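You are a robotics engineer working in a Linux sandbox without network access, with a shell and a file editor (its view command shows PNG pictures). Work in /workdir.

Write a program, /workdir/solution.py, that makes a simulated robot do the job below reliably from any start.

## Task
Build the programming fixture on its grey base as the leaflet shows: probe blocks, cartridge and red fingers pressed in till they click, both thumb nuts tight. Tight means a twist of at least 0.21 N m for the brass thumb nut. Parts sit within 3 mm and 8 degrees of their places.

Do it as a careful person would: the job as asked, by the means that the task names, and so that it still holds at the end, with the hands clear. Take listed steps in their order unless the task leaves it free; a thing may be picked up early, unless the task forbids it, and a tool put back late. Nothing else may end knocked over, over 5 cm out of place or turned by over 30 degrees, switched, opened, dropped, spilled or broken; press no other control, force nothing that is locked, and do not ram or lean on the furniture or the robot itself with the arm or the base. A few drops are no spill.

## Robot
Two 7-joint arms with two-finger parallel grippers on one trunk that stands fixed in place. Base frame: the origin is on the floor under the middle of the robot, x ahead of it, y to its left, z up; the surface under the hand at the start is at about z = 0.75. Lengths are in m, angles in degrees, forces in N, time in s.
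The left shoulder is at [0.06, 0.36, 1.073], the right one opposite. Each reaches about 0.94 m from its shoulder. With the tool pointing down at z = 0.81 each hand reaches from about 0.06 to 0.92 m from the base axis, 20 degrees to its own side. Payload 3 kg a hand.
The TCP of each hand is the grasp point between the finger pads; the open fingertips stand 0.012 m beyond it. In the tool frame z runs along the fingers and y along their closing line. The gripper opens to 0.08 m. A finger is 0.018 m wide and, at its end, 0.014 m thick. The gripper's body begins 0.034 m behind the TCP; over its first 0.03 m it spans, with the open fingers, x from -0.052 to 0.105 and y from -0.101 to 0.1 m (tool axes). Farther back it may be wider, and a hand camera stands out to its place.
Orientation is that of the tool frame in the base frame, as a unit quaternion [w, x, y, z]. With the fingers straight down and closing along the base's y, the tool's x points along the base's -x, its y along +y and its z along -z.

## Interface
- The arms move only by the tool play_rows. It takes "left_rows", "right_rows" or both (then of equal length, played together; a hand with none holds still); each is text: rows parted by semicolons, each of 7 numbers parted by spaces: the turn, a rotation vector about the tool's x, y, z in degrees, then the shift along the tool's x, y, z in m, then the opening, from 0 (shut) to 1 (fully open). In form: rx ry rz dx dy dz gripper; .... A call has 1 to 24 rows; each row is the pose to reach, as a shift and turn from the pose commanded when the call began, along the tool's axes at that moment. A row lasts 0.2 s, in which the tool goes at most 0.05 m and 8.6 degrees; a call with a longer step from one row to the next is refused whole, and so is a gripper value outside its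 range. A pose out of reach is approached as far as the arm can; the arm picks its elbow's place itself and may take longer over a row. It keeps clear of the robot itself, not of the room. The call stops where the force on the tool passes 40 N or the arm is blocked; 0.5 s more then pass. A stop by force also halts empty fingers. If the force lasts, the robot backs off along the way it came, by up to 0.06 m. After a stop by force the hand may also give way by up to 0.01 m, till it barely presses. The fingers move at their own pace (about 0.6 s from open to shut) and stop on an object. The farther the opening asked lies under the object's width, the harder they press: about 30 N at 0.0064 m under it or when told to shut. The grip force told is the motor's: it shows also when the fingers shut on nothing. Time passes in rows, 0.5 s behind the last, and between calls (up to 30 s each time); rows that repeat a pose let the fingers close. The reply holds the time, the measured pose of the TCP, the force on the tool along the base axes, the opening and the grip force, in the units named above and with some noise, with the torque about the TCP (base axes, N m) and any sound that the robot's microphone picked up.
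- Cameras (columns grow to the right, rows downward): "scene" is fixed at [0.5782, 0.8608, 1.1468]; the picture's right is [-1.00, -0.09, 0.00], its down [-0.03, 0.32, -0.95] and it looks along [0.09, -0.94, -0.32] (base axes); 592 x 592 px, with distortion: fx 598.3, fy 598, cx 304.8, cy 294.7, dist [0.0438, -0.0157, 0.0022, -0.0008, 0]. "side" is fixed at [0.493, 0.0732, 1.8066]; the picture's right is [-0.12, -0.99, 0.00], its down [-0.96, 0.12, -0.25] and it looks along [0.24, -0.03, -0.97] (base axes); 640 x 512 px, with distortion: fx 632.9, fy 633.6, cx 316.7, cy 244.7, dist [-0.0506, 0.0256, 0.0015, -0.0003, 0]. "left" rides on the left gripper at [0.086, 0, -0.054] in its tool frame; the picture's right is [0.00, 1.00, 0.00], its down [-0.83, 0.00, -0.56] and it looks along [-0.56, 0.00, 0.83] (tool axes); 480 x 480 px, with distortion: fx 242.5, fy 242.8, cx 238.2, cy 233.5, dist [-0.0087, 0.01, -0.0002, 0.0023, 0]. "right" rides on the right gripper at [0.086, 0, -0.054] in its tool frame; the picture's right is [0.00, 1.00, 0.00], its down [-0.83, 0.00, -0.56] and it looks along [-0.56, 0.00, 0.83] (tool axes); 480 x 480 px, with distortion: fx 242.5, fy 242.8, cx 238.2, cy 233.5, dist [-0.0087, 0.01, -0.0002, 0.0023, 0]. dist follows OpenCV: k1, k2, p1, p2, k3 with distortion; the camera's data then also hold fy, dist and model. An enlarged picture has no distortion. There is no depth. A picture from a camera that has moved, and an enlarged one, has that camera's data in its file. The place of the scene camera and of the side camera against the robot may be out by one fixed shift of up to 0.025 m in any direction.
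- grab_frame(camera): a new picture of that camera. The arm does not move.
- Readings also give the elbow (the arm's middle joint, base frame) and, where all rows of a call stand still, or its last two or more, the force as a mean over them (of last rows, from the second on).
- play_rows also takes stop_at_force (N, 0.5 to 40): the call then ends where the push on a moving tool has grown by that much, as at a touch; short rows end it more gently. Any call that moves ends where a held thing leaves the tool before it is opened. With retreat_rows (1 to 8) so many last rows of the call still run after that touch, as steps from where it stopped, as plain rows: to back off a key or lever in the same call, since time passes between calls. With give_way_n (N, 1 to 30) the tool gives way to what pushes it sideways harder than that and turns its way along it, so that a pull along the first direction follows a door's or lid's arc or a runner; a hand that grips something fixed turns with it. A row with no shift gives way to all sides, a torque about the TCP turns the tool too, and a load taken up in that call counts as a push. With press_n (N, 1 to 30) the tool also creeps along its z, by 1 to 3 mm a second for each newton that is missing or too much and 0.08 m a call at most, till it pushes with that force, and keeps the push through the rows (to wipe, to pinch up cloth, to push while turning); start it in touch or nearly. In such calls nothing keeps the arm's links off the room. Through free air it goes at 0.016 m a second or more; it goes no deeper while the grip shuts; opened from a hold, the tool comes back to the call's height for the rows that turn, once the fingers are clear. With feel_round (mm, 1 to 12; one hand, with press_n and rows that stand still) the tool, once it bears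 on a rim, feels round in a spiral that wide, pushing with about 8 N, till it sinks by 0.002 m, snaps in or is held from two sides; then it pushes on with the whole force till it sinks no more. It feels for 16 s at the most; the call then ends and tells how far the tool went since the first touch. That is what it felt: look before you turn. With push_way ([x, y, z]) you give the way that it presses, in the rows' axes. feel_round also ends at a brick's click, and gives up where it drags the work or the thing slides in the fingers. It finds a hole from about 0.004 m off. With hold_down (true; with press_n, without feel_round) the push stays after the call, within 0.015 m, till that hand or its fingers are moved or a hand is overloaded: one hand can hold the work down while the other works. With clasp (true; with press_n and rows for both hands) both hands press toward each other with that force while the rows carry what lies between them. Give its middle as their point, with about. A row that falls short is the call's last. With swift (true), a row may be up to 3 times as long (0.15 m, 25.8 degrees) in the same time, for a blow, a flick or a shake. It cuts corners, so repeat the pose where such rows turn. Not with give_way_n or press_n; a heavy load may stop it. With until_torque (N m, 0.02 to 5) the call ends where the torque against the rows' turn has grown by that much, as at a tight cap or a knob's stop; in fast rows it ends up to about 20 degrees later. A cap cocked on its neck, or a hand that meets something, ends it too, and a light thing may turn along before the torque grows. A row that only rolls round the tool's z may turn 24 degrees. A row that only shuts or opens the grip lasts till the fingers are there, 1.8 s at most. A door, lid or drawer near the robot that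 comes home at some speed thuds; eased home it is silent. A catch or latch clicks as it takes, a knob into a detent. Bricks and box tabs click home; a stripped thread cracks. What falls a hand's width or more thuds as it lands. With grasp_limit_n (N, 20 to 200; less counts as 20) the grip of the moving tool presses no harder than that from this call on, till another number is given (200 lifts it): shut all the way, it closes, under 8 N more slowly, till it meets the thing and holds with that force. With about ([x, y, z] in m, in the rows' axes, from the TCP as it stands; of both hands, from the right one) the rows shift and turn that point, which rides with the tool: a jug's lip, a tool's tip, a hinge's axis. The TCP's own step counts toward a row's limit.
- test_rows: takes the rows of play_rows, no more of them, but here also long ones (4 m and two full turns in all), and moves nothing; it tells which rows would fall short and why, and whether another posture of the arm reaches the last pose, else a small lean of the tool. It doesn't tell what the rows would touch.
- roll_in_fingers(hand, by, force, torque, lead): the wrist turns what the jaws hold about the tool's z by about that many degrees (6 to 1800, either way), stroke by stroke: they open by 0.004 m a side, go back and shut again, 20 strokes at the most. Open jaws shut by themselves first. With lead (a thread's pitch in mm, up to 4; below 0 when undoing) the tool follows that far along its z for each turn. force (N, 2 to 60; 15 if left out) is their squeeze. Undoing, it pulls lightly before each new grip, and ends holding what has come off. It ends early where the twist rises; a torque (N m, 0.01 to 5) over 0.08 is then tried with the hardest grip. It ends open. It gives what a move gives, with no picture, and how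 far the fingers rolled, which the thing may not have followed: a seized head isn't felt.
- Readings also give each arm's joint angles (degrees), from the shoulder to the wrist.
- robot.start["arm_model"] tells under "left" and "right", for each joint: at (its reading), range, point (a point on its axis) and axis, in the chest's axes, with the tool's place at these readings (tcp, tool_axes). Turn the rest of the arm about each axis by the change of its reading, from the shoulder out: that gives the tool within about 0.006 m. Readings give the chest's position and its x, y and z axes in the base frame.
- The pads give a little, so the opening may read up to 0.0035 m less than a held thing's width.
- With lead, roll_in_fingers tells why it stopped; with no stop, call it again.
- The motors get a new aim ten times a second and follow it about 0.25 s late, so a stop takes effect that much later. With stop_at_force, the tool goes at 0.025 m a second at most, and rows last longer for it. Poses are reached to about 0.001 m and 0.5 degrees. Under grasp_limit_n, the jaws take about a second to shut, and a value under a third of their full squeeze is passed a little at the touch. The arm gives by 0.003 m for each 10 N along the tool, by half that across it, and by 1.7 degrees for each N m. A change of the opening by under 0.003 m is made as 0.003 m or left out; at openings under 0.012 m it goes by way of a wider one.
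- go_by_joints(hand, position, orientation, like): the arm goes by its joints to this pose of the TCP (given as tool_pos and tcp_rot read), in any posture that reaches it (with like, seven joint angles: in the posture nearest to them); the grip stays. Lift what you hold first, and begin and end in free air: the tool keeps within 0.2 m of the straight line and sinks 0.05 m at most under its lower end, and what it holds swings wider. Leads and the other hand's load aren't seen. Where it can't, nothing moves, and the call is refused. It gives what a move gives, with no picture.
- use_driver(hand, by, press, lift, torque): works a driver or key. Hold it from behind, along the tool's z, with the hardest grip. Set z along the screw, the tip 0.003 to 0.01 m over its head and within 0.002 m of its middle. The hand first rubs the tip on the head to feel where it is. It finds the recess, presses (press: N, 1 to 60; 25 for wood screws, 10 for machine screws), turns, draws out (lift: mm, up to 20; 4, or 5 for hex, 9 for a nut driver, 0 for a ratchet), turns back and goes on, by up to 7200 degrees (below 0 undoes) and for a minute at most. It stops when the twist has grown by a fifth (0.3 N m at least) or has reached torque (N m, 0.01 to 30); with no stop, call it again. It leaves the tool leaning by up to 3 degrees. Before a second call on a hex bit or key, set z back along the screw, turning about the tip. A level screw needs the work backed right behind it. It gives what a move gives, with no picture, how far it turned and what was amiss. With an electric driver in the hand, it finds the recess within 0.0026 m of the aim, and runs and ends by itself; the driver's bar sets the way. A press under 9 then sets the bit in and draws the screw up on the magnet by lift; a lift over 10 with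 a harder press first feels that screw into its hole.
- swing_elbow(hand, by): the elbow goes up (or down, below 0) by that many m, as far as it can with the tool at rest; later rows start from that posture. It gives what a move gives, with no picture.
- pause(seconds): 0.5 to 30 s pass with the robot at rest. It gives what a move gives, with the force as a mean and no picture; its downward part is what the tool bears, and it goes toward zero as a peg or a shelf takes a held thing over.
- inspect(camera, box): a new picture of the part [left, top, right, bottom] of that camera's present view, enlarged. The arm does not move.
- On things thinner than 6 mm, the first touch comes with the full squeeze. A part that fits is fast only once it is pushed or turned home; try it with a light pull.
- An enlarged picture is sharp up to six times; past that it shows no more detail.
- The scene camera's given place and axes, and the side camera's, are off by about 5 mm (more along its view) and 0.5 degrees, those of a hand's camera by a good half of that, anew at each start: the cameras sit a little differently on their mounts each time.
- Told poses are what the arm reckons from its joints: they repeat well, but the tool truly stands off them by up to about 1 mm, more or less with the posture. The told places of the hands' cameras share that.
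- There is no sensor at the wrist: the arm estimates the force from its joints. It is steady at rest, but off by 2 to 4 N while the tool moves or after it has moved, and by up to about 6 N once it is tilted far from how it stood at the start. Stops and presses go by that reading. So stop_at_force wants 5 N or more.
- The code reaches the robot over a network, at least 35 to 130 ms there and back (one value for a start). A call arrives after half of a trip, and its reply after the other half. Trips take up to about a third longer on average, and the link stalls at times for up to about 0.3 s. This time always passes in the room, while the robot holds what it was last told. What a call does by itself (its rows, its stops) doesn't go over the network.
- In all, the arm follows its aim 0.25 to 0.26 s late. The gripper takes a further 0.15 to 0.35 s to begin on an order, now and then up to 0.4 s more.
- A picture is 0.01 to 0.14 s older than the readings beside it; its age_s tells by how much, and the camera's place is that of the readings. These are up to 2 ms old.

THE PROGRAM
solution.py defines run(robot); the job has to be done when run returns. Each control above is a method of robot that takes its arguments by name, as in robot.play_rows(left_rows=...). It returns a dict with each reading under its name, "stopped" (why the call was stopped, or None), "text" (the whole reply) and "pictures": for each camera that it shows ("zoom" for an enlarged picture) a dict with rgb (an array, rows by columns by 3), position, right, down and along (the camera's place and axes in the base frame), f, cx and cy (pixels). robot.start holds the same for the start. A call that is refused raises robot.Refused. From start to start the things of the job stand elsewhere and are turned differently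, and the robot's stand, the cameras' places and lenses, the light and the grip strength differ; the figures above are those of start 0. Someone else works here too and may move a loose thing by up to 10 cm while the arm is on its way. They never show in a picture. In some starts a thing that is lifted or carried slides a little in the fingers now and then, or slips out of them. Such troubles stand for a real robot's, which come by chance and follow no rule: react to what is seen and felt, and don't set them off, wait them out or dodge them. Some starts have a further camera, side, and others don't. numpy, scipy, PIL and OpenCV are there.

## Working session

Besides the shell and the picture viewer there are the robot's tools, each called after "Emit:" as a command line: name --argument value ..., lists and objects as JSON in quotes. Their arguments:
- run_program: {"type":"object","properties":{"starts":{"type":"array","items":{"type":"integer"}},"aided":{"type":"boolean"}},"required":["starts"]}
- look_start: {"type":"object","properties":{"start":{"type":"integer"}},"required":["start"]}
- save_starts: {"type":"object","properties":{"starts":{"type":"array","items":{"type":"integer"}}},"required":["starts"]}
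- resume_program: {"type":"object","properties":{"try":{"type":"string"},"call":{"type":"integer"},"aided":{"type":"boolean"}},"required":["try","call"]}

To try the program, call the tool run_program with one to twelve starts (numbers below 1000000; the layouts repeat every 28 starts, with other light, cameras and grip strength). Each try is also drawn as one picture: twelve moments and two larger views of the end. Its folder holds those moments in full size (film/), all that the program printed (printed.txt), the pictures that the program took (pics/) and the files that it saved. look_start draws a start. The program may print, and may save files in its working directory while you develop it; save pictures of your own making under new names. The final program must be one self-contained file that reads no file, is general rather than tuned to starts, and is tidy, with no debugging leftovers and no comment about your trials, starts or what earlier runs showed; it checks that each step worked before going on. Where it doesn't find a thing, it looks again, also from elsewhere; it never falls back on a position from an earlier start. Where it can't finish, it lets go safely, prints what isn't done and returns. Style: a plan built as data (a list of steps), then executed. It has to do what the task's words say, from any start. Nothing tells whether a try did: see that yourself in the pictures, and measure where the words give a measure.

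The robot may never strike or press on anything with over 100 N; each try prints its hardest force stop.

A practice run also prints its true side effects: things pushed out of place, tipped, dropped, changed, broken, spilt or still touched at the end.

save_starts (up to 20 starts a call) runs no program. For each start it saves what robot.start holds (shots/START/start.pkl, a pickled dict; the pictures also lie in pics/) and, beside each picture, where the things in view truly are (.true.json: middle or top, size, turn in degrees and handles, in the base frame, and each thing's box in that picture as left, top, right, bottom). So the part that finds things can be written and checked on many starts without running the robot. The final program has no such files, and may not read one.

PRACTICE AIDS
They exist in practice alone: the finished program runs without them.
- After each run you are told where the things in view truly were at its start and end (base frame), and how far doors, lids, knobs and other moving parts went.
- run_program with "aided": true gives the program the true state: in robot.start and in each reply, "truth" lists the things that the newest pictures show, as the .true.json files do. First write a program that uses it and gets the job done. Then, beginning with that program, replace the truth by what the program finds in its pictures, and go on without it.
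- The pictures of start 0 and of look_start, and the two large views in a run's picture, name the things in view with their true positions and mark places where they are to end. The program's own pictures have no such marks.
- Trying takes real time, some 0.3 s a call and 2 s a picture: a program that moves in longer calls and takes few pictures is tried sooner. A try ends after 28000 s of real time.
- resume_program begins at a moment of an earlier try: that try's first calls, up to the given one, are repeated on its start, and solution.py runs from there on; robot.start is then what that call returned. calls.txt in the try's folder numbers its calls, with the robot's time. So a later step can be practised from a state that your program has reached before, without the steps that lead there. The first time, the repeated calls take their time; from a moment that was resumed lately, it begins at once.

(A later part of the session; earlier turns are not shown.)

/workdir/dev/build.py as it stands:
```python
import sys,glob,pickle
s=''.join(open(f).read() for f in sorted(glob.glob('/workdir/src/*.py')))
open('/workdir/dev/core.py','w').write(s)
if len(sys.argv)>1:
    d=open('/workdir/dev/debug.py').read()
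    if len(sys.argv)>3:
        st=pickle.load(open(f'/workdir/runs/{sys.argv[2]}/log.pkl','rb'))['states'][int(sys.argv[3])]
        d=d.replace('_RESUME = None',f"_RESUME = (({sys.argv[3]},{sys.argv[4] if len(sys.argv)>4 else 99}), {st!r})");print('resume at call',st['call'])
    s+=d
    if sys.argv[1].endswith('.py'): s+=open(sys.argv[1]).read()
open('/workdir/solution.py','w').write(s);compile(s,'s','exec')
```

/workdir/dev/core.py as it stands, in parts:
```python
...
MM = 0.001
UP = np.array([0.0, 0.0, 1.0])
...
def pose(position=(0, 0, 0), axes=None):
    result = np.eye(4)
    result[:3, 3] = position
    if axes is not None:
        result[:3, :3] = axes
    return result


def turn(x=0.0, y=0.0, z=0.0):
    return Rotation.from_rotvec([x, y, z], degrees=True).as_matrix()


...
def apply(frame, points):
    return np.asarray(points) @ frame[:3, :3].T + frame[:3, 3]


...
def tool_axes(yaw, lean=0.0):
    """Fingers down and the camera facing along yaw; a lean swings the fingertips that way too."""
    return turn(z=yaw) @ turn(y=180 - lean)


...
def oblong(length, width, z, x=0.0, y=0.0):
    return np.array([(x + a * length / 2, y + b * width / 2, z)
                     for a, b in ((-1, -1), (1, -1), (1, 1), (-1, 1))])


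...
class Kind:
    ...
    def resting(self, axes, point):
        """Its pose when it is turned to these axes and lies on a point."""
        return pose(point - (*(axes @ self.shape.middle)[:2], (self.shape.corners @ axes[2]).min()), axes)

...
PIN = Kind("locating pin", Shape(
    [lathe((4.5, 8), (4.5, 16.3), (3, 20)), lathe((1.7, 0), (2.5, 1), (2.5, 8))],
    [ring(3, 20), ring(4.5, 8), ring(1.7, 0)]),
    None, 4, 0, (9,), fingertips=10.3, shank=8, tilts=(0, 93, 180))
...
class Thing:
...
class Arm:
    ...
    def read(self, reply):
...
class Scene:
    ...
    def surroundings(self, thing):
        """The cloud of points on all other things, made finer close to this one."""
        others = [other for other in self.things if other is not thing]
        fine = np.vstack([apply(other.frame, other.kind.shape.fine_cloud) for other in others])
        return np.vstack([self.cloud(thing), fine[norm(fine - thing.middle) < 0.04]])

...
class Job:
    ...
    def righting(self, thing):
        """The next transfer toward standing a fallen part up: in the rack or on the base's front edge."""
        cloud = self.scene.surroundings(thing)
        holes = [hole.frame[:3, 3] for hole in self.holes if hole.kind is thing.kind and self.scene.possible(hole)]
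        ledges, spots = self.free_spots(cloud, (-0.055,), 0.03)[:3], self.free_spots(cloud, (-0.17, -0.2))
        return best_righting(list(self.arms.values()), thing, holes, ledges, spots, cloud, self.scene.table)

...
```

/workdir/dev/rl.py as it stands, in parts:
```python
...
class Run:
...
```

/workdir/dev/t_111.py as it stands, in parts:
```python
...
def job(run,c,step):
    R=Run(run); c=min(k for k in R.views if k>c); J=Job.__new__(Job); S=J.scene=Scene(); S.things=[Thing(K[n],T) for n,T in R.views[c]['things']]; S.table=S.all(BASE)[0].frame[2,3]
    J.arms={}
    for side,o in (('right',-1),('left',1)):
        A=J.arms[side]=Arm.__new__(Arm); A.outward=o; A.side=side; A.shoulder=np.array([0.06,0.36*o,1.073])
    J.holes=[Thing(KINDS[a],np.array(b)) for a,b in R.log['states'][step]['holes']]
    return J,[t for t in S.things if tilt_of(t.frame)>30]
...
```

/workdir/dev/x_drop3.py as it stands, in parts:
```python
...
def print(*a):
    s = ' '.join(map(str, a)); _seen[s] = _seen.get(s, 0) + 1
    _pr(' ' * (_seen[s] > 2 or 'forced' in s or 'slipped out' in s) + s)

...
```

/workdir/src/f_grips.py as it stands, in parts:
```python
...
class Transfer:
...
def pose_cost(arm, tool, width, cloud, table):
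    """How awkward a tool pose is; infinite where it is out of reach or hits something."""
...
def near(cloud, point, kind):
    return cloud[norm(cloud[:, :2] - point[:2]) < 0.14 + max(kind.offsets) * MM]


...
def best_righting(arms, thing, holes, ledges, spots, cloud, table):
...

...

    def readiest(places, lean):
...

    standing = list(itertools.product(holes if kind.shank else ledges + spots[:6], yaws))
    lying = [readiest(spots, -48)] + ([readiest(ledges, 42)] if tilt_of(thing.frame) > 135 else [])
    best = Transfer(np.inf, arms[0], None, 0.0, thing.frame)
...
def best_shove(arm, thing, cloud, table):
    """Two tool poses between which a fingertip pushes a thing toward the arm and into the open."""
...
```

```bash
cd /workdir && python3 - <<'EOF'
def sub(path, old, new):
    s = open(path).read()
    assert s.count(old) == 1, (path, old, s.count(old))
    open(path, "w").write(s.replace(old, new))
sub("src/f_grips.py",'''    def readiest(places, lean):
        return min(itertools.product(places, yaws), key=lambda option: pose_cost(
            arms[0], pose(option[0] + 0.016 * UP, tool_axes(option[1], lean)),
            max(kind.widths) * MM, near(cloud, option[0], kind), table))
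''','''    def awkwardness(place, yaw, lean):
        nearby, width = near(cloud, place, kind), max(kind.widths) * MM
        points = apply(pose(place, turn(z=yaw)), oblong(24, 12, 16) * MM)
        return sum(pose_cost(arms[0], pose(point, tool_axes(yaw, lean)), width, nearby, table) for point in points)

    def readiest(places, lean):
        return min(itertools.product(places, yaws), key=lambda option: awkwardness(*option, lean))
''')
EOF
python3 dev/build.py; python3 dev/t_111.py 051_start111:1366:9 050_start97:1443:16 050_start101:722:9 | grep -v "^  "; cat > dev/t_107.py <<'EOF'
from t_111 import *
J,_=job('051_start107',1015,9)
R=Run('051_start107'); t=R.views[min(k for k in R.views if k>1015)]['truth']; t=t['things'] if isinstance(t,dict) else t
print([x for x in t if 'pin' in x['name'] and x['tilt']>30])
for yaw in range(0,360,45):
    th=Thing(PIN,PIN.resting(turn(z=yaw)@turn(y=90),np.array([.804,-.016,.78]))); J.scene.things.append(th); tr=J.righting(th); J.scene.things.pop()
    s=None if np.isfinite(tr.cost) else best_shove(J.arms['right'],th,J.scene.surroundings(th),J.scene.table)
    print(yaw,round(tr.cost,1),s and (s[1]-s[0])[:3,3]*1e3)
EOF
cd dev; python3 t_107.py; cd ..; python3 dev/show.py 051_start107 400 c579 c621 c663 c1012
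```

```text
051_start111:1366:9 [ 569.6 -180.9  754.3] 30.4 right [ 560.9 -243.5  754.7] 90 2.4 s
050_start97:1443:16 [ 600.3 -159.9  768.7] 35.1 right [696.7  39.8 788.3] 90 1.5 s
050_start101:722:9 [ 600.5 -159.5  760.4] 37.0 right [705.1  20.5 785.2] 90 1.7 s
[{'name': 'steel locating pin', 'centre': [0.804, -0.016, 0.785], 'size': [0.009, 0.009, 0.02], 'yaw': -45.0, 'tilt': 90, 'foot_top_z': [0.779, 0.79]}]
0 41.0 None
45 68.8 None
90 inf None
135 inf None
180 inf None
225 inf None
270 99.4 None
315 47.3 None
```

View /workdir/dev/m.png

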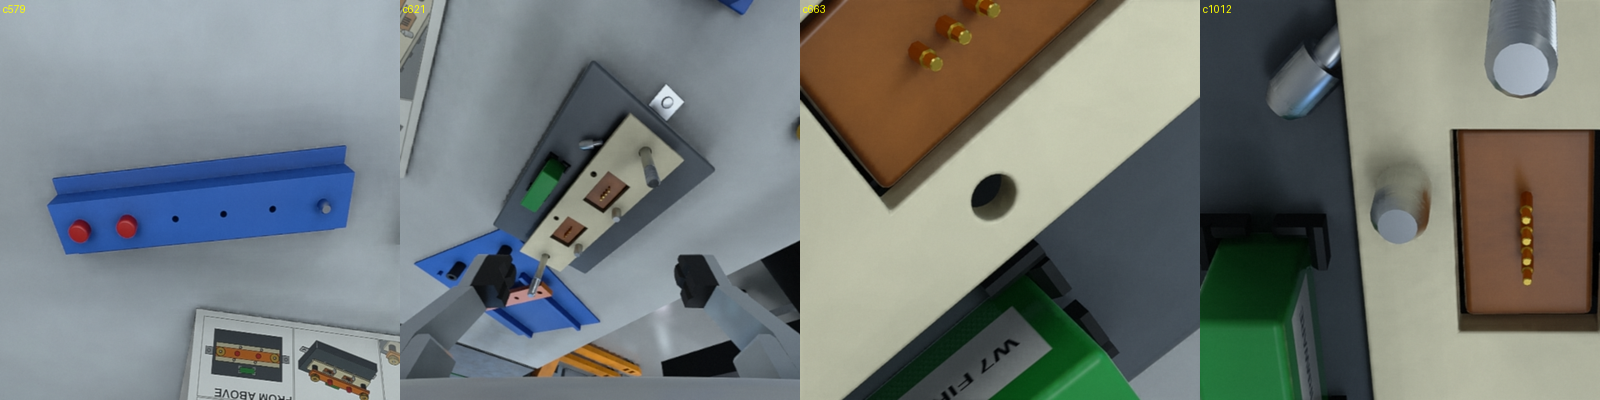

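```bash
cd /workdir && python3 dev/build.py && wc solution.py && awk 'length>120' solution.py | wc -l && diff -r src dev/src_051 | head -80
```

```text
 1674 10398 85160 solution.py
0
diff -r src/f_grips.py dev/src_051/f_grips.py
126,130d125
<     def awkwardness(place, yaw, lean):
<         nearby, width = near(cloud, place, kind), max(kind.widths) * MM
<         points = apply(pose(place, turn(z=yaw)), oblong(24, 12, 16) * MM)
<         return sum(pose_cost(arms[0], pose(point, tool_axes(yaw, lean)), width, nearby, table) for point in points)
< 
132c127,129
<         return min(itertools.product(places, yaws), key=lambda option: awkwardness(*option, lean))
---
>         return min(itertools.product(places, yaws), key=lambda option: pose_cost(
>             arms[0], pose(option[0] + 0.016 * UP, tool_axes(option[1], lean)),
>             max(kind.widths) * MM, near(cloud, option[0], kind), table))
```

```bash
cd /workdir && cat src/a_geometry.py src/b_parts.py src/c_view.py
```

```text
"""Builds the programming fixture shown on the leaflet, with two arms and their hand cameras.

The gold contacts on the base locate it and calibrate both cameras. Then PLAN is worked through:
each part is found by its colour, measured by fitting its outline, taken with a grip that is
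within reach and clear of its neighbours, measured again in the fingers, put home and checked.
A part that has been moved or has slipped out is searched for and, if it has fallen over, stood
up again. Lengths are in m, angles in degrees, and poses are 4 x 4 matrices in the base frame.
"""
import copy
import functools
import itertools
import re
from dataclasses import dataclass

import cv2
import numpy as np
from scipy import ndimage
from scipy.optimize import least_squares
from scipy.spatial import ConvexHull
from scipy.spatial.transform import Rotation

MM = 0.001
UP = np.array([0.0, 0.0, 1.0])


class Trouble(Exception):
    """A step did not go as it should."""
    cost = 2


class DeadEnd(Trouble):
    """Trouble that another attempt is unlikely to cure."""
    cost = 11


# ---------------------------------------------------------------- geometry

def pose(position=(0, 0, 0), axes=None):
    result = np.eye(4)
    result[:3, 3] = position
    if axes is not None:
        result[:3, :3] = axes
    return result


def turn(x=0.0, y=0.0, z=0.0):
    return Rotation.from_rotvec([x, y, z], degrees=True).as_matrix()


def rotvec(axes):
    return Rotation.from_matrix(axes).as_rotvec(degrees=True)


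def inverse(frame):
    return pose(-frame[:3, :3].T @ frame[:3, 3], frame[:3, :3].T)


def apply(frame, points):
    return np.asarray(points) @ frame[:3, :3].T + frame[:3, 3]


def turned_about(point, axes):
    return pose(point - axes @ point, axes)


def raised(frame, height):
    return pose(height * UP) @ frame


def yaw_of(frame):
    return np.degrees(np.arctan2(-frame[0, 1], frame[1, 1]))


def tilt_of(frame):
    return np.degrees(np.arccos(np.clip(frame[2, 2], -1, 1)))


def wrap(angle, period=360.0):
    return (angle + period / 2) % period - period / 2


def norm(vectors):
    return np.linalg.norm(vectors, axis=-1)


def tool_axes(yaw, lean=0.0):
    """Fingers down and the camera facing along yaw; a lean swings the fingertips that way too."""
    return turn(z=yaw) @ turn(y=180 - lean)


def subdivide(starts, ends, counts):
    """Points spread evenly over line segments, and the segment that each lies on."""
    index = np.repeat(np.arange(len(counts)), counts)
    share = (np.arange(len(index)) - (np.cumsum(counts) - counts)[index] + 0.5) / counts[index]
    return starts[index] + share[:, None] * (ends - starts)[index], index


class Solid:
    """A convex body, given by its corners in mm."""

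    def __init__(self, corners):
        self.corners = np.array(corners, float) * MM
        self.planes = np.unique(ConvexHull(self.corners).equations.round(6), axis=0)

    def distance(self, points):
        return (points @ self.planes[:, :3].T + self.planes[:, 3]).max(axis=-1)

    def hides(self, eye, points, grow):
        """Which points the body, grown by a margin, covers for an eye."""
        height = self.planes[:, :3] @ eye + self.planes[:, 3] - grow
        rate = (points - eye) @ self.planes[:, :3].T + 1e-12
        crossing = -height / rate
        enters = np.where(rate < 0, crossing, 0).max(axis=1).clip(min=0)
        leaves = np.where(rate > 0, crossing, 1).min(axis=1).clip(max=1)
        return enters < leaves

    def contour(self, eye):
        """The corners, in order, that bound the body as an eye sees it."""
        normal = self.planes[(self.planes @ (*eye, 1)).argmax(), :3]
        rays = self.corners - eye
        flat = np.delete(rays / (rays @ normal).clip(max=-1e-6)[:, None], abs(normal).argmax(), axis=1)
        return self.corners[cv2.convexHull(np.ascontiguousarray(flat, np.float32), returnPoints=False)[:, 0]]

    def surface(self, spacing):
        """A cloud of points on the body's surface."""
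        low, high = self.corners.min(axis=0), self.corners.max(axis=0)
        ticks = [np.linspace(a, b, int((b - a) / spacing) + 2) for a, b in zip(low, high)]
        grid = np.stack(np.meshgrid(*ticks), axis=-1).reshape(-1, 3)
        heights = grid @ self.planes[:, :3].T + self.planes[:, 3]
        depth = heights.max(axis=1)
        points = grid - depth[:, None] * self.planes[heights.argmax(axis=1), :3]
        return points[(abs(depth) < spacing / 2) & (self.distance(points) < 0.3 * MM)]


def ring(radius, z, x=0.0, y=0.0):
    angles = np.linspace(0, 2 * np.pi, 36, endpoint=False)
    return np.c_[x + radius * np.cos(angles), y + radius * np.sin(angles), np.full(36, z)]


def oblong(length, width, z, x=0.0, y=0.0):
    return np.array([(x + a * length / 2, y + b * width / 2, z)
                     for a, b in ((-1, -1), (1, -1), (1, 1), (-1, 1))])


def box(xs, ys, zs, rounding=0.0):
    corners = np.array(list(itertools.product(xs, ys, zs)), float)
    inward = np.sign(corners.mean(axis=0) - corners) * rounding
    ways = [np.array(way) / norm(way) for way in itertools.product((0, 1), repeat=3) if any(way)]
    return Solid(np.unique(np.vstack([corners + inward * (1 - way) for way in ways]), axis=0))


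def lathe(*profile, x=0.0, y=0.0):
    return Solid(np.vstack([ring(radius, z, x, y) for radius, z in profile]))


class Shape:
    """Convex solids, the outlines (in mm) on their flat faces, and trimmings that are only in the way."""

    def __init__(self, solids, outlines=(), trimmings=()):
        self.solids, self.bulk = solids, [*solids, *trimmings]
        self.outlines = [np.array(outline, float) * MM for outline in outlines]
        self.corners = np.vstack([solid.corners for solid in solids])
        low, high = self.corners.min(axis=0), self.corners.max(axis=0)
        self.middle, self.size = (low + high) / 2, high - low
        self.facings = [np.sign(outline[0] - self.middle) * (np.ptp(outline, axis=0) == 0) for outline in self.outlines]
        self.cloud = np.vstack([solid.surface(np.clip(np.ptp(solid.corners[:, 0]) / 8, 3 * MM, 7 * MM))
                                for solid in self.bulk])

    def fine_cloud(self):
        return np.vstack([solid.surface(2 * MM) for solid in self.bulk])


# ---------------------------------------------------------------- the parts and the plan

@dataclass(eq=False)
class Kind:
    """A kind of thing. Its frame lies under its middle, with x along its length. Sizes in mm."""
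    name: str
    shape: Shape
    colour: tuple = None     # ranges of hue, saturation and brightness against the table's
    count: int = 1
    period: float = 0        # the turn after which it looks the same; 0 for round things
    widths: tuple = ()       # between the fingers: across it and, if that is possible, along it
    offsets: tuple = (0,)    # where along it the fingers may take it
    fingertips: float = 0    # how high on it the fingertips stay
    shank: float = 0         # how much of it hangs in a hole
    tilts: tuple = (15, 30, 45, 60, 75, 90)    # at which it may lie after a fall
    marks: tuple = ()        # lines that cross fine detail (probes, print) only if it is the right way up

    @property
    def small(self):
        return self.shape.size.max() < 0.1

    def resting(self, axes, point):
        """Its pose when it is turned to these axes and lies on a point."""
        return pose(point - (*(axes @ self.shape.middle)[:2], (self.shape.corners @ axes[2]).min()), axes)

    def tumbles(self):
        """The ways in which it may have come to lie after a fall."""
        return [turn(z=yaw) @ turn(*tilt * axis) for tilt in self.tilts for axis in np.eye(2)[not self.period:]
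                for yaw in range(0, 360 if tilt % 180 else 1, 10 if self.small else 3)]


def sleeve_shape(height):
    return Shape([lathe((9, 0), (9, height))], [ring(radius, z) for radius in (9, 4.5) for z in (0, height)])


POSTS = (-82, 82)
STATIONS = (-32, 32)
CLAMPS = (-116, 116)
PIN_HOLES = ((-23, 20), (41, 20), (-41, -20), (23, -20))
RAIL_HEIGHT = 16 * MM
RACK_HOLES = (-100, -60, -20, 20, 60, 100)
STRIPS = ((-32, 0, 3.154), (32, 0, 3.154), (0, 48, 3.839))
CONTACTS = MM * np.array([(x + (k - 3.5) * pitch, y, 30.4) for x, y, pitch in STRIPS for k in range(8)])
BLUE = ((200, 235), (0.4, 1), (0.35, 2))

BASE = Kind("grey base", Shape(
    [box((-105, 105), (-70, 70), (0, 30), 2)]
    + [lathe((4, 30), (4, 97), (3, 98.3), x=x) for x in POSTS],
    [ring(3, 98.3, x) for x in POSTS],
    [box((x - 22, x + 22), (-15, 15), (30, 35)) for x in STATIONS] + [box((-26, 26), (36, 60), (30, 35))]
    + [solid for x in CLAMPS for solid in (box((x - 12, x + 12), (-12, 12), (0, 2)), lathe((5, 2), (5, 5.5), x=x))]),
    ((-60, 300), (0, 0.3), (0.05, 0.7)), period=180)
TRAY = Kind("blue tray", Shape([box((-110, 110), (-142, 142), (0, 4))]), BLUE, period=180)
RACK = Kind("blue rack", Shape(
    [box((-122, 122), (-22, 22), (3, 30)), box((-122, 122), (-35, 35), (0, 3))], [oblong(244, 44, 30)]),
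    BLUE, period=180)
BLOCK = Kind("probe block", Shape([box((-18, 18), (-11, 11), (0, 16), 1.4)], [], [box((-6, 6), (-1, 1), (16, 24))]),
             ((15, 33), (0.4, 1), (0.25, 1.4)), 2, 180, (22, 36), fingertips=7, marks=[((-7, 0, 21), (7, 0, 21))])
CARTRIDGE = Kind("cartridge", Shape(
    [box((-22, 22), (-8, 8), (0, 30), 1.4)], [oblong(35.4, 15.1, y, y=15)[:, [0, 2, 1]] for y in (-8.1, 8.1)]),
    ((100, 155), (0.25, 1), (0.2, 2)), 1, 180, (16, 44), fingertips=17,
    marks=[((8.3 * side, -8.1 * side, 12), (8.3 * side, -8.1 * side, 18)) for side in (-1, 1)])
WHITE_SLEEVE = Kind("white sleeve", sleeve_shape(14), None, 2, 0, (18,), fingertips=3.5)
BLACK_SLEEVE = Kind("black sleeve", sleeve_shape(24), ((-60, 300), (0, 1), (0, 0.33)), 2, 0, (18,), fingertips=11)
PLATE = Kind("nest plate", Shape(
    [box((-96, 96), (-28, 28), (0.55, 5.85), 0.1)],
    [ring(4.75, 5.85, x) for x in POSTS] + [oblong(38.2, 24.2, 5.85, x) for x in STATIONS]
    + [ring(2.76, 5.85, x, y) for x, y in PIN_HOLES]),
    ((25, 75), (0.1, 0.35), (0.85, 2)), 1, 180, (56,), (-42, -38, 0, 38, 42), fingertips=-5,
    tilts=(5, 12, 20, 30))
BAR = Kind("pressure bar", Shape(
    [box((-96, 96), (-15, 15), (0, 8))],
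    [oblong(192, 30, 8)] + [ring(4.7, 8, x) for x in POSTS] + [ring(4.27, 8, x) for x in STATIONS]),
    ((18, 38), (0.5, 1), (0.5, 2)), 1, 180, (30,), (-30, -15, 0, 15, 30), fingertips=-4, tilts=(5, 12, 20, 30))
PIN = Kind("locating pin", Shape(
    [lathe((4.5, 8), (4.5, 16.3), (3, 20)), lathe((1.7, 0), (2.5, 1), (2.5, 8))],
    [ring(3, 20), ring(4.5, 8), ring(1.7, 0)]),
    None, 4, 0, (9,), fingertips=10.3, shank=8, tilts=(0, 93, 180))
NUT = Kind("thumb nut", Shape(
    [lathe((13.5, 5), (13.5, 15)), lathe((8, 0), (8, 5))],
    [ring(13.5, 15), ring(4.3, 15), ring(13.5, 5), ring(8, 0), ring(4.3, 0)]),
    ((35, 58), (0.3, 1), (0.25, 2)), 2, 0, (28,), fingertips=3.5, tilts=tuple(range(15, 181, 15)))
FINGER = Kind("red finger", Shape(
    [lathe((7.1, 25), (8, 25.9), (8, 36.1), (7.1, 37)), lathe((1.5, 0), (4, 6), (4, 25))]),
    ((-20, 12), (0.45, 1), (0.25, 2)), 2, 0, (16,), fingertips=26.5, shank=25, tilts=(78, 90, 180))
KINDS = (BASE, RACK, TRAY, PLATE, BAR, BLOCK, CARTRIDGE, NUT, FINGER, BLACK_SLEEVE, WHITE_SLEEVE, PIN)


@dataclass(eq=False)
class Step:
    """One part to fit. Sizes in mm."""
    kind: Kind
    onto: Kind
    place: tuple     # in the frame of what it goes onto
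    rims: tuple      # the heights over its place at which it passes an edge that may catch it
    finish: str      # press, slide (down a post), seat, ease or screw

    @property
    def end(self):
        """The height to which the part is lowered. A sleeve is let go before the post meets the palm."""
        slide = max(self.rims[0] - self.kind.fingertips - 37, 2)
        return {"press": 0.7, "seat": 0, "ease": 6.3, "screw": 7, "slide": slide}[self.finish]


PLAN = (
    [Step(BLOCK, BASE, (x, 0, 30), (6,), "press") for x in STATIONS]
    + [Step(CARTRIDGE, BASE, (0, 48, 30), (6,), "press")]
    + [Step(WHITE_SLEEVE, BASE, (x, 0, 30), (68.3, 51), "slide") for x in POSTS]
    + [Step(PLATE, BASE, (0, 0, 44), (54.3, 37, 2), "seat")]
    + [Step(PIN, PLATE, (x, y, -2), (8,), "ease") for x, y in PIN_HOLES]
    + [Step(BLACK_SLEEVE, BASE, (x, 0, 50), (48.3, 31), "slide") for x in POSTS]
    + [Step(BAR, BASE, (0, 0, 74), (24.3, 7), "seat")]
    + [Step(NUT, BASE, (x, 0, 82), (16.3,), "screw") for x in POSTS]
    + [Step(FINGER, BAR, (x, 0, -17), (25,), "press") for x in STATIONS]
)


@dataclass(eq=False)
class Thing:
    kind: Kind
    frame: np.ndarray
    step: Step = None    # the step that fitted it
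    doubt: object = None    # the one view that has shown it so far, if it lies in an unusual way

    @property
    def middle(self):
        return apply(self.frame, self.kind.shape.middle)

    def covers(self, point):
        """Whether a point lies over or under the thing's main body."""
        return (abs(apply(inverse(self.frame), point)) < self.kind.shape.solids[0].corners.max(axis=0))[:2].all()

    def holds(self, point):
        """Whether a point lies well inside the thing."""
        depth = -self.kind.shape.solids[0].distance(apply(inverse(self.frame), point))
        return depth > 1.5 * MM or norm(point - self.middle) < 6 * MM


# ---------------------------------------------------------------- pictures

class View:
    """A hand camera's picture, with the camera's pose and the bodies that may hide things in it."""

    def __init__(self, picture, camera, blockers=()):
        self.rgb = np.asarray(picture["rgb"], np.float32)
        self.camera, self.blockers = camera, list(blockers)
        self.focal = np.array([picture["f"], picture.get("fy", picture["f"])])
        self.centre = np.array([picture["cx"], picture["cy"]])
        self.distortion = np.array(picture.get("dist", np.zeros(5)), float)
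        self.size = np.array(self.rgb.shape[1::-1])
        self.tones = cv2.GaussianBlur(np.sqrt(self.rgb + 12) * 16, (0, 0), 1.0)

    def project(self, points):
        local = apply(inverse(self.camera), points)
        x, y = np.moveaxis(local[..., :2] / local[..., 2:].clip(min=0.005), -1, 0).clip(-3, 3)
        k1, k2, p1, p2, k3 = self.distortion
        r2 = x * x + y * y
        gain = 1 + r2 * (k1 + r2 * (k2 + r2 * k3))
        return self.centre + self.focal * np.stack([x * gain + 2 * p1 * x * y + p2 * (r2 + 2 * x * x),
                                                    y * gain + 2 * p2 * x * y + p1 * (r2 + 2 * y * y)], -1)

    def rays(self, pixels):
        flat = cv2.undistortPoints(((np.reshape(pixels, (-1, 1, 2)) - self.centre) / self.focal),
                                   np.eye(3), self.distortion)[:, 0]
        return np.c_[flat, np.ones(len(flat))] @ self.camera[:3, :3].T

    def on_plane(self, pixels, point, normal=UP):
        rays, eye = self.rays(pixels), self.camera[:3, 3]
        return eye + rays * ((point - eye) @ normal / (rays @ normal))[:, None]

    def scale(self, point):
        """Pixels for each metre at a point."""
        return self.focal[0] / max(apply(inverse(self.camera), point)[2], 0.02)

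    def shows(self, points):
        pixels = self.project(points)
        shown = ((pixels > 4) & (pixels < self.size - 5)).all(axis=1)
        for frame, solids, grow in self.blockers:
            back = inverse(frame)
            eye, local = apply(back, self.camera[:3, 3]), apply(back, points)
            nearer = local + (eye - local) * (5 * MM / norm(eye - local))[:, None]
            for solid in solids:
                shown &= ~solid.hides(eye, local, grow) & ~solid.hides(eye, nearer, 0.8 * MM)
        return shown

    def outline(self, shape, frame):
        """Points (in the shape's frame) on the edges that it turns to the camera, and their normals in the picture."""
        eye = apply(inverse(frame), self.camera[:3, 3])
        loops = [(outline, None) for outline, facing in zip(shape.outlines, shape.facings)
                 if (eye - outline[0]) @ facing > 0.1 * norm(eye - outline[0])]
        loops += [(solid.contour(eye), solid) for solid in shape.solids]
        found = []
        for starts, owner in loops:
            ends = np.roll(starts, -1, axis=0)
            lengths = norm(self.project(apply(frame, ends)) - self.project(apply(frame, starts)))
            points, index = subdivide(starts, ends, np.diff(np.round(np.cumsum(np.r_[0, lengths]) / 4)).astype(int))
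            normals = (np.cross(starts - eye, ends - eye) @ frame[:3, :3].T @ self.camera[:3, :2])[index]
            normals /= norm(normals)[:, None]
            seen = np.ones(len(points), bool)
            for solid in shape.solids:
                if solid is not owner:
                    seen &= ~solid.hides(eye, points, -0.05 * MM)
            found.append(np.c_[points, normals][seen])
        return np.hsplit(np.vstack(found), [3])

    def edges(self, shape, frame):
        """The part of a shape's outline that shows."""
        points, normals = self.outline(shape, frame)
        shown = self.shows(apply(frame, points))
        return points[shown], normals[shown]

    def exposure(self, shape, frame):
        """How far, from 0 to 1, enough of a shape shows to know it by."""
        points, _ = self.outline(shape, frame)
        return min(self.shows(apply(frame, points)).sum() / max(0.6 * len(points), 1), 1.0)

    def unblocked(self):
        view = copy.copy(self)
        view.blockers = []
        return view

    def nearest_edges(self, pixels, normals, reach):
        """How far along each normal the picture has an edge; NaN where it has none."""
        offsets = np.arange(-reach - 2, reach + 3)
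        line = pixels[:, None] + offsets[None, :, None] * normals[:, None]
        sideways = (normals[:, ::-1] * [1, -1])[:, None]
        profile = sum(sample(self.tones, line + shift * sideways) for shift in (-1.5, 0, 1.5)) / 3
        slope = norm(profile[:, 2:] - profile[:, :-2]) / 2
        before, here, after = slope[:, :-2], slope[:, 1:-1], slope[:, 2:]
        peaks = (here >= before) & (here > after) & (here > 1.6)
        merit = peaks * np.sqrt(here.clip(max=25)) * np.exp(-(offsets[2:-2] / reach) ** 2)
        best = np.arange(len(pixels)), merit.argmax(axis=1)
        bend = (2 * here - before - after)[best].clip(min=1e-6)
        return np.where(peaks.any(axis=1), best[1] - reach + (after - before)[best] / (2 * bend), np.nan)

    def detail(self, shape, frame, line):
        """How much more than on a plain surface the picture changes along a line on a shape."""
        points, eye = np.linspace(*line, 40) * MM, apply(inverse(frame), self.camera[:3, 3])
        seen = self.shows(apply(frame, points)) & ~shape.solids[0].hides(eye, points, 0)
        tones = sample(self.tones, self.project(apply(frame, points))[None])[0]
        return (norm(np.diff(tones, axis=0)).clip(max=25) - 2.5)[seen[1:] & seen[:-1]].sum()

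    def grain(self, blur):
        """The direction of the edges at half size, as the cosine and sine of twice their angle."""
        small = cv2.pyrDown(self.tones)
        gx, gy = cv2.Sobel(small, -1, 1, 0) / 8, cv2.Sobel(small, -1, 0, 1) / 8
        xx, yy, xy = (gx * gx).sum(-1), (gy * gy).sum(-1), (gx * gy).sum(-1)
        return cv2.GaussianBlur(np.dstack([xx - yy, 2 * xy]) / (xx + yy + 25)[..., None], (0, 0), blur)


def sample(image, pixels):
    pixels = np.asarray(pixels, np.float32)
    return cv2.remap(image, pixels[..., 0], pixels[..., 1], cv2.INTER_LINEAR, borderMode=cv2.BORDER_REPLICATE)


def apart(shape, frame, other):
    """How far a shape's corners in one pose are, at most, from those in another."""
    return norm(apply(frame, shape.corners) - apply(other, shape.corners)).max()


def triangulate(views, points):
    """The place nearest to the lines of sight through the points, drawn a little toward the points."""
    rays = [point - view.camera[:3, 3] for view, point in zip(views, points)]
    pulls = [1.002 * np.eye(3) - np.outer(ray, ray) / (ray @ ray) for ray in rays]
    return np.linalg.solve(sum(pulls), sum(pull @ point for pull, point in zip(pulls, points)))


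def match(view, shape, guesses, radius, normal=UP):
    """The guess that matches the picture best once it is slid, within a radius, over a plane."""
    reach = int(np.clip(radius * view.scale(apply(guesses[0], shape.middle)) / 2, 2, 110))
    grain = np.pad(view.grain(0.8), ((reach, reach), (reach, reach), (0, 0)))
    best, best_score = guesses[0], -1.0
    for guess in guesses:
        points, normals = view.edges(shape, guess)
        if len(points) < 12:
            continue
        every = len(points) // 150 + 1
        cells = np.round(view.project(apply(guess, points[::every])) / 2).astype(int)
        scores = np.zeros((2 * reach + 1, 2 * reach + 1), np.float32)
        for (u, v), (a, b) in zip(cells, normals[::every].astype(np.float32)):
            window = grain[v:v + 2 * reach + 1, u:u + 2 * reach + 1]
            scores += window[..., 0] * (a * a - b * b) + window[..., 1] * (2 * a * b)
        if scores.max() / len(cells) > best_score:
            best_score = scores.max() / len(cells)
            shift = 2 * (np.array(np.unravel_index(scores.argmax(), scores.shape))[::-1] - reach)
            anchor = apply(guess, points.mean(axis=0))
            best = pose(view.on_plane(view.project(anchor) + shift, anchor, normal)[0] - anchor) @ guess
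    return best


def fit(views, shape, guess, freedom, prior=None, pivot=None, reaches=(9, 6, 4, 3, 3)):
    """Fits a shape's edges to pictures. Returns its pose and the share of its edges that agree.

    The freedom tells how far (three turns in degrees, three shifts in mm) the pose may be from
    the prior one, about and along the axes of the pivot.
    """
    prior = guess if prior is None else prior
    pivot = pose(apply(prior, shape.middle)) if pivot is None else pivot
    rest = inverse(pivot) @ prior

    def posed(change):
        return pivot @ pose(change[3:] * MM, turn(*change[:3])) @ rest

    start = inverse(pivot) @ guess @ inverse(rest)
    change, share = np.r_[rotvec(start[:3, :3]), start[:3, 3] / MM], 0.0
    stiffness = np.diag(1 / np.square(freedom))
    tolerance = np.clip(0.2 * MM * views[-1].scale(pivot[:3, 3]), 1.5, 2.2)
    for reach in reaches:
        frames = [posed(change + 0.01 * axis) for axis in np.eye(7, 6, -1)]
        slopes, gaps = [np.zeros((0, 6))], [np.zeros(0)]
        for view in views:
            points, normals = view.edges(shape, frames[0])
            if len(points):
                pixels = view.project(np.array([apply(frame, points) for frame in frames]))
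                slopes.append(((pixels[1:] - pixels[0]) * normals).sum(axis=2).T / 0.01)
                gaps.append(view.nearest_edges(pixels[0], normals, reach))
        slopes, gaps = np.vstack(slopes), np.concatenate(gaps)
        seen = np.isfinite(gaps)
        if seen.sum() < 12:
            return posed(change), 0.0
        slopes, gaps, step = slopes[seen], gaps[seen], np.zeros(6)
        for _ in range(6):
            weighted = slopes.T / (1 + ((gaps - slopes @ step) / (reach / 4)) ** 2) ** 2 / 4
            step = np.linalg.solve(weighted @ slopes + stiffness, weighted @ gaps - stiffness @ change)
        change, share = change + step, (abs(gaps - slopes @ step) < tolerance).sum() / len(seen)
    return posed(change), share
```

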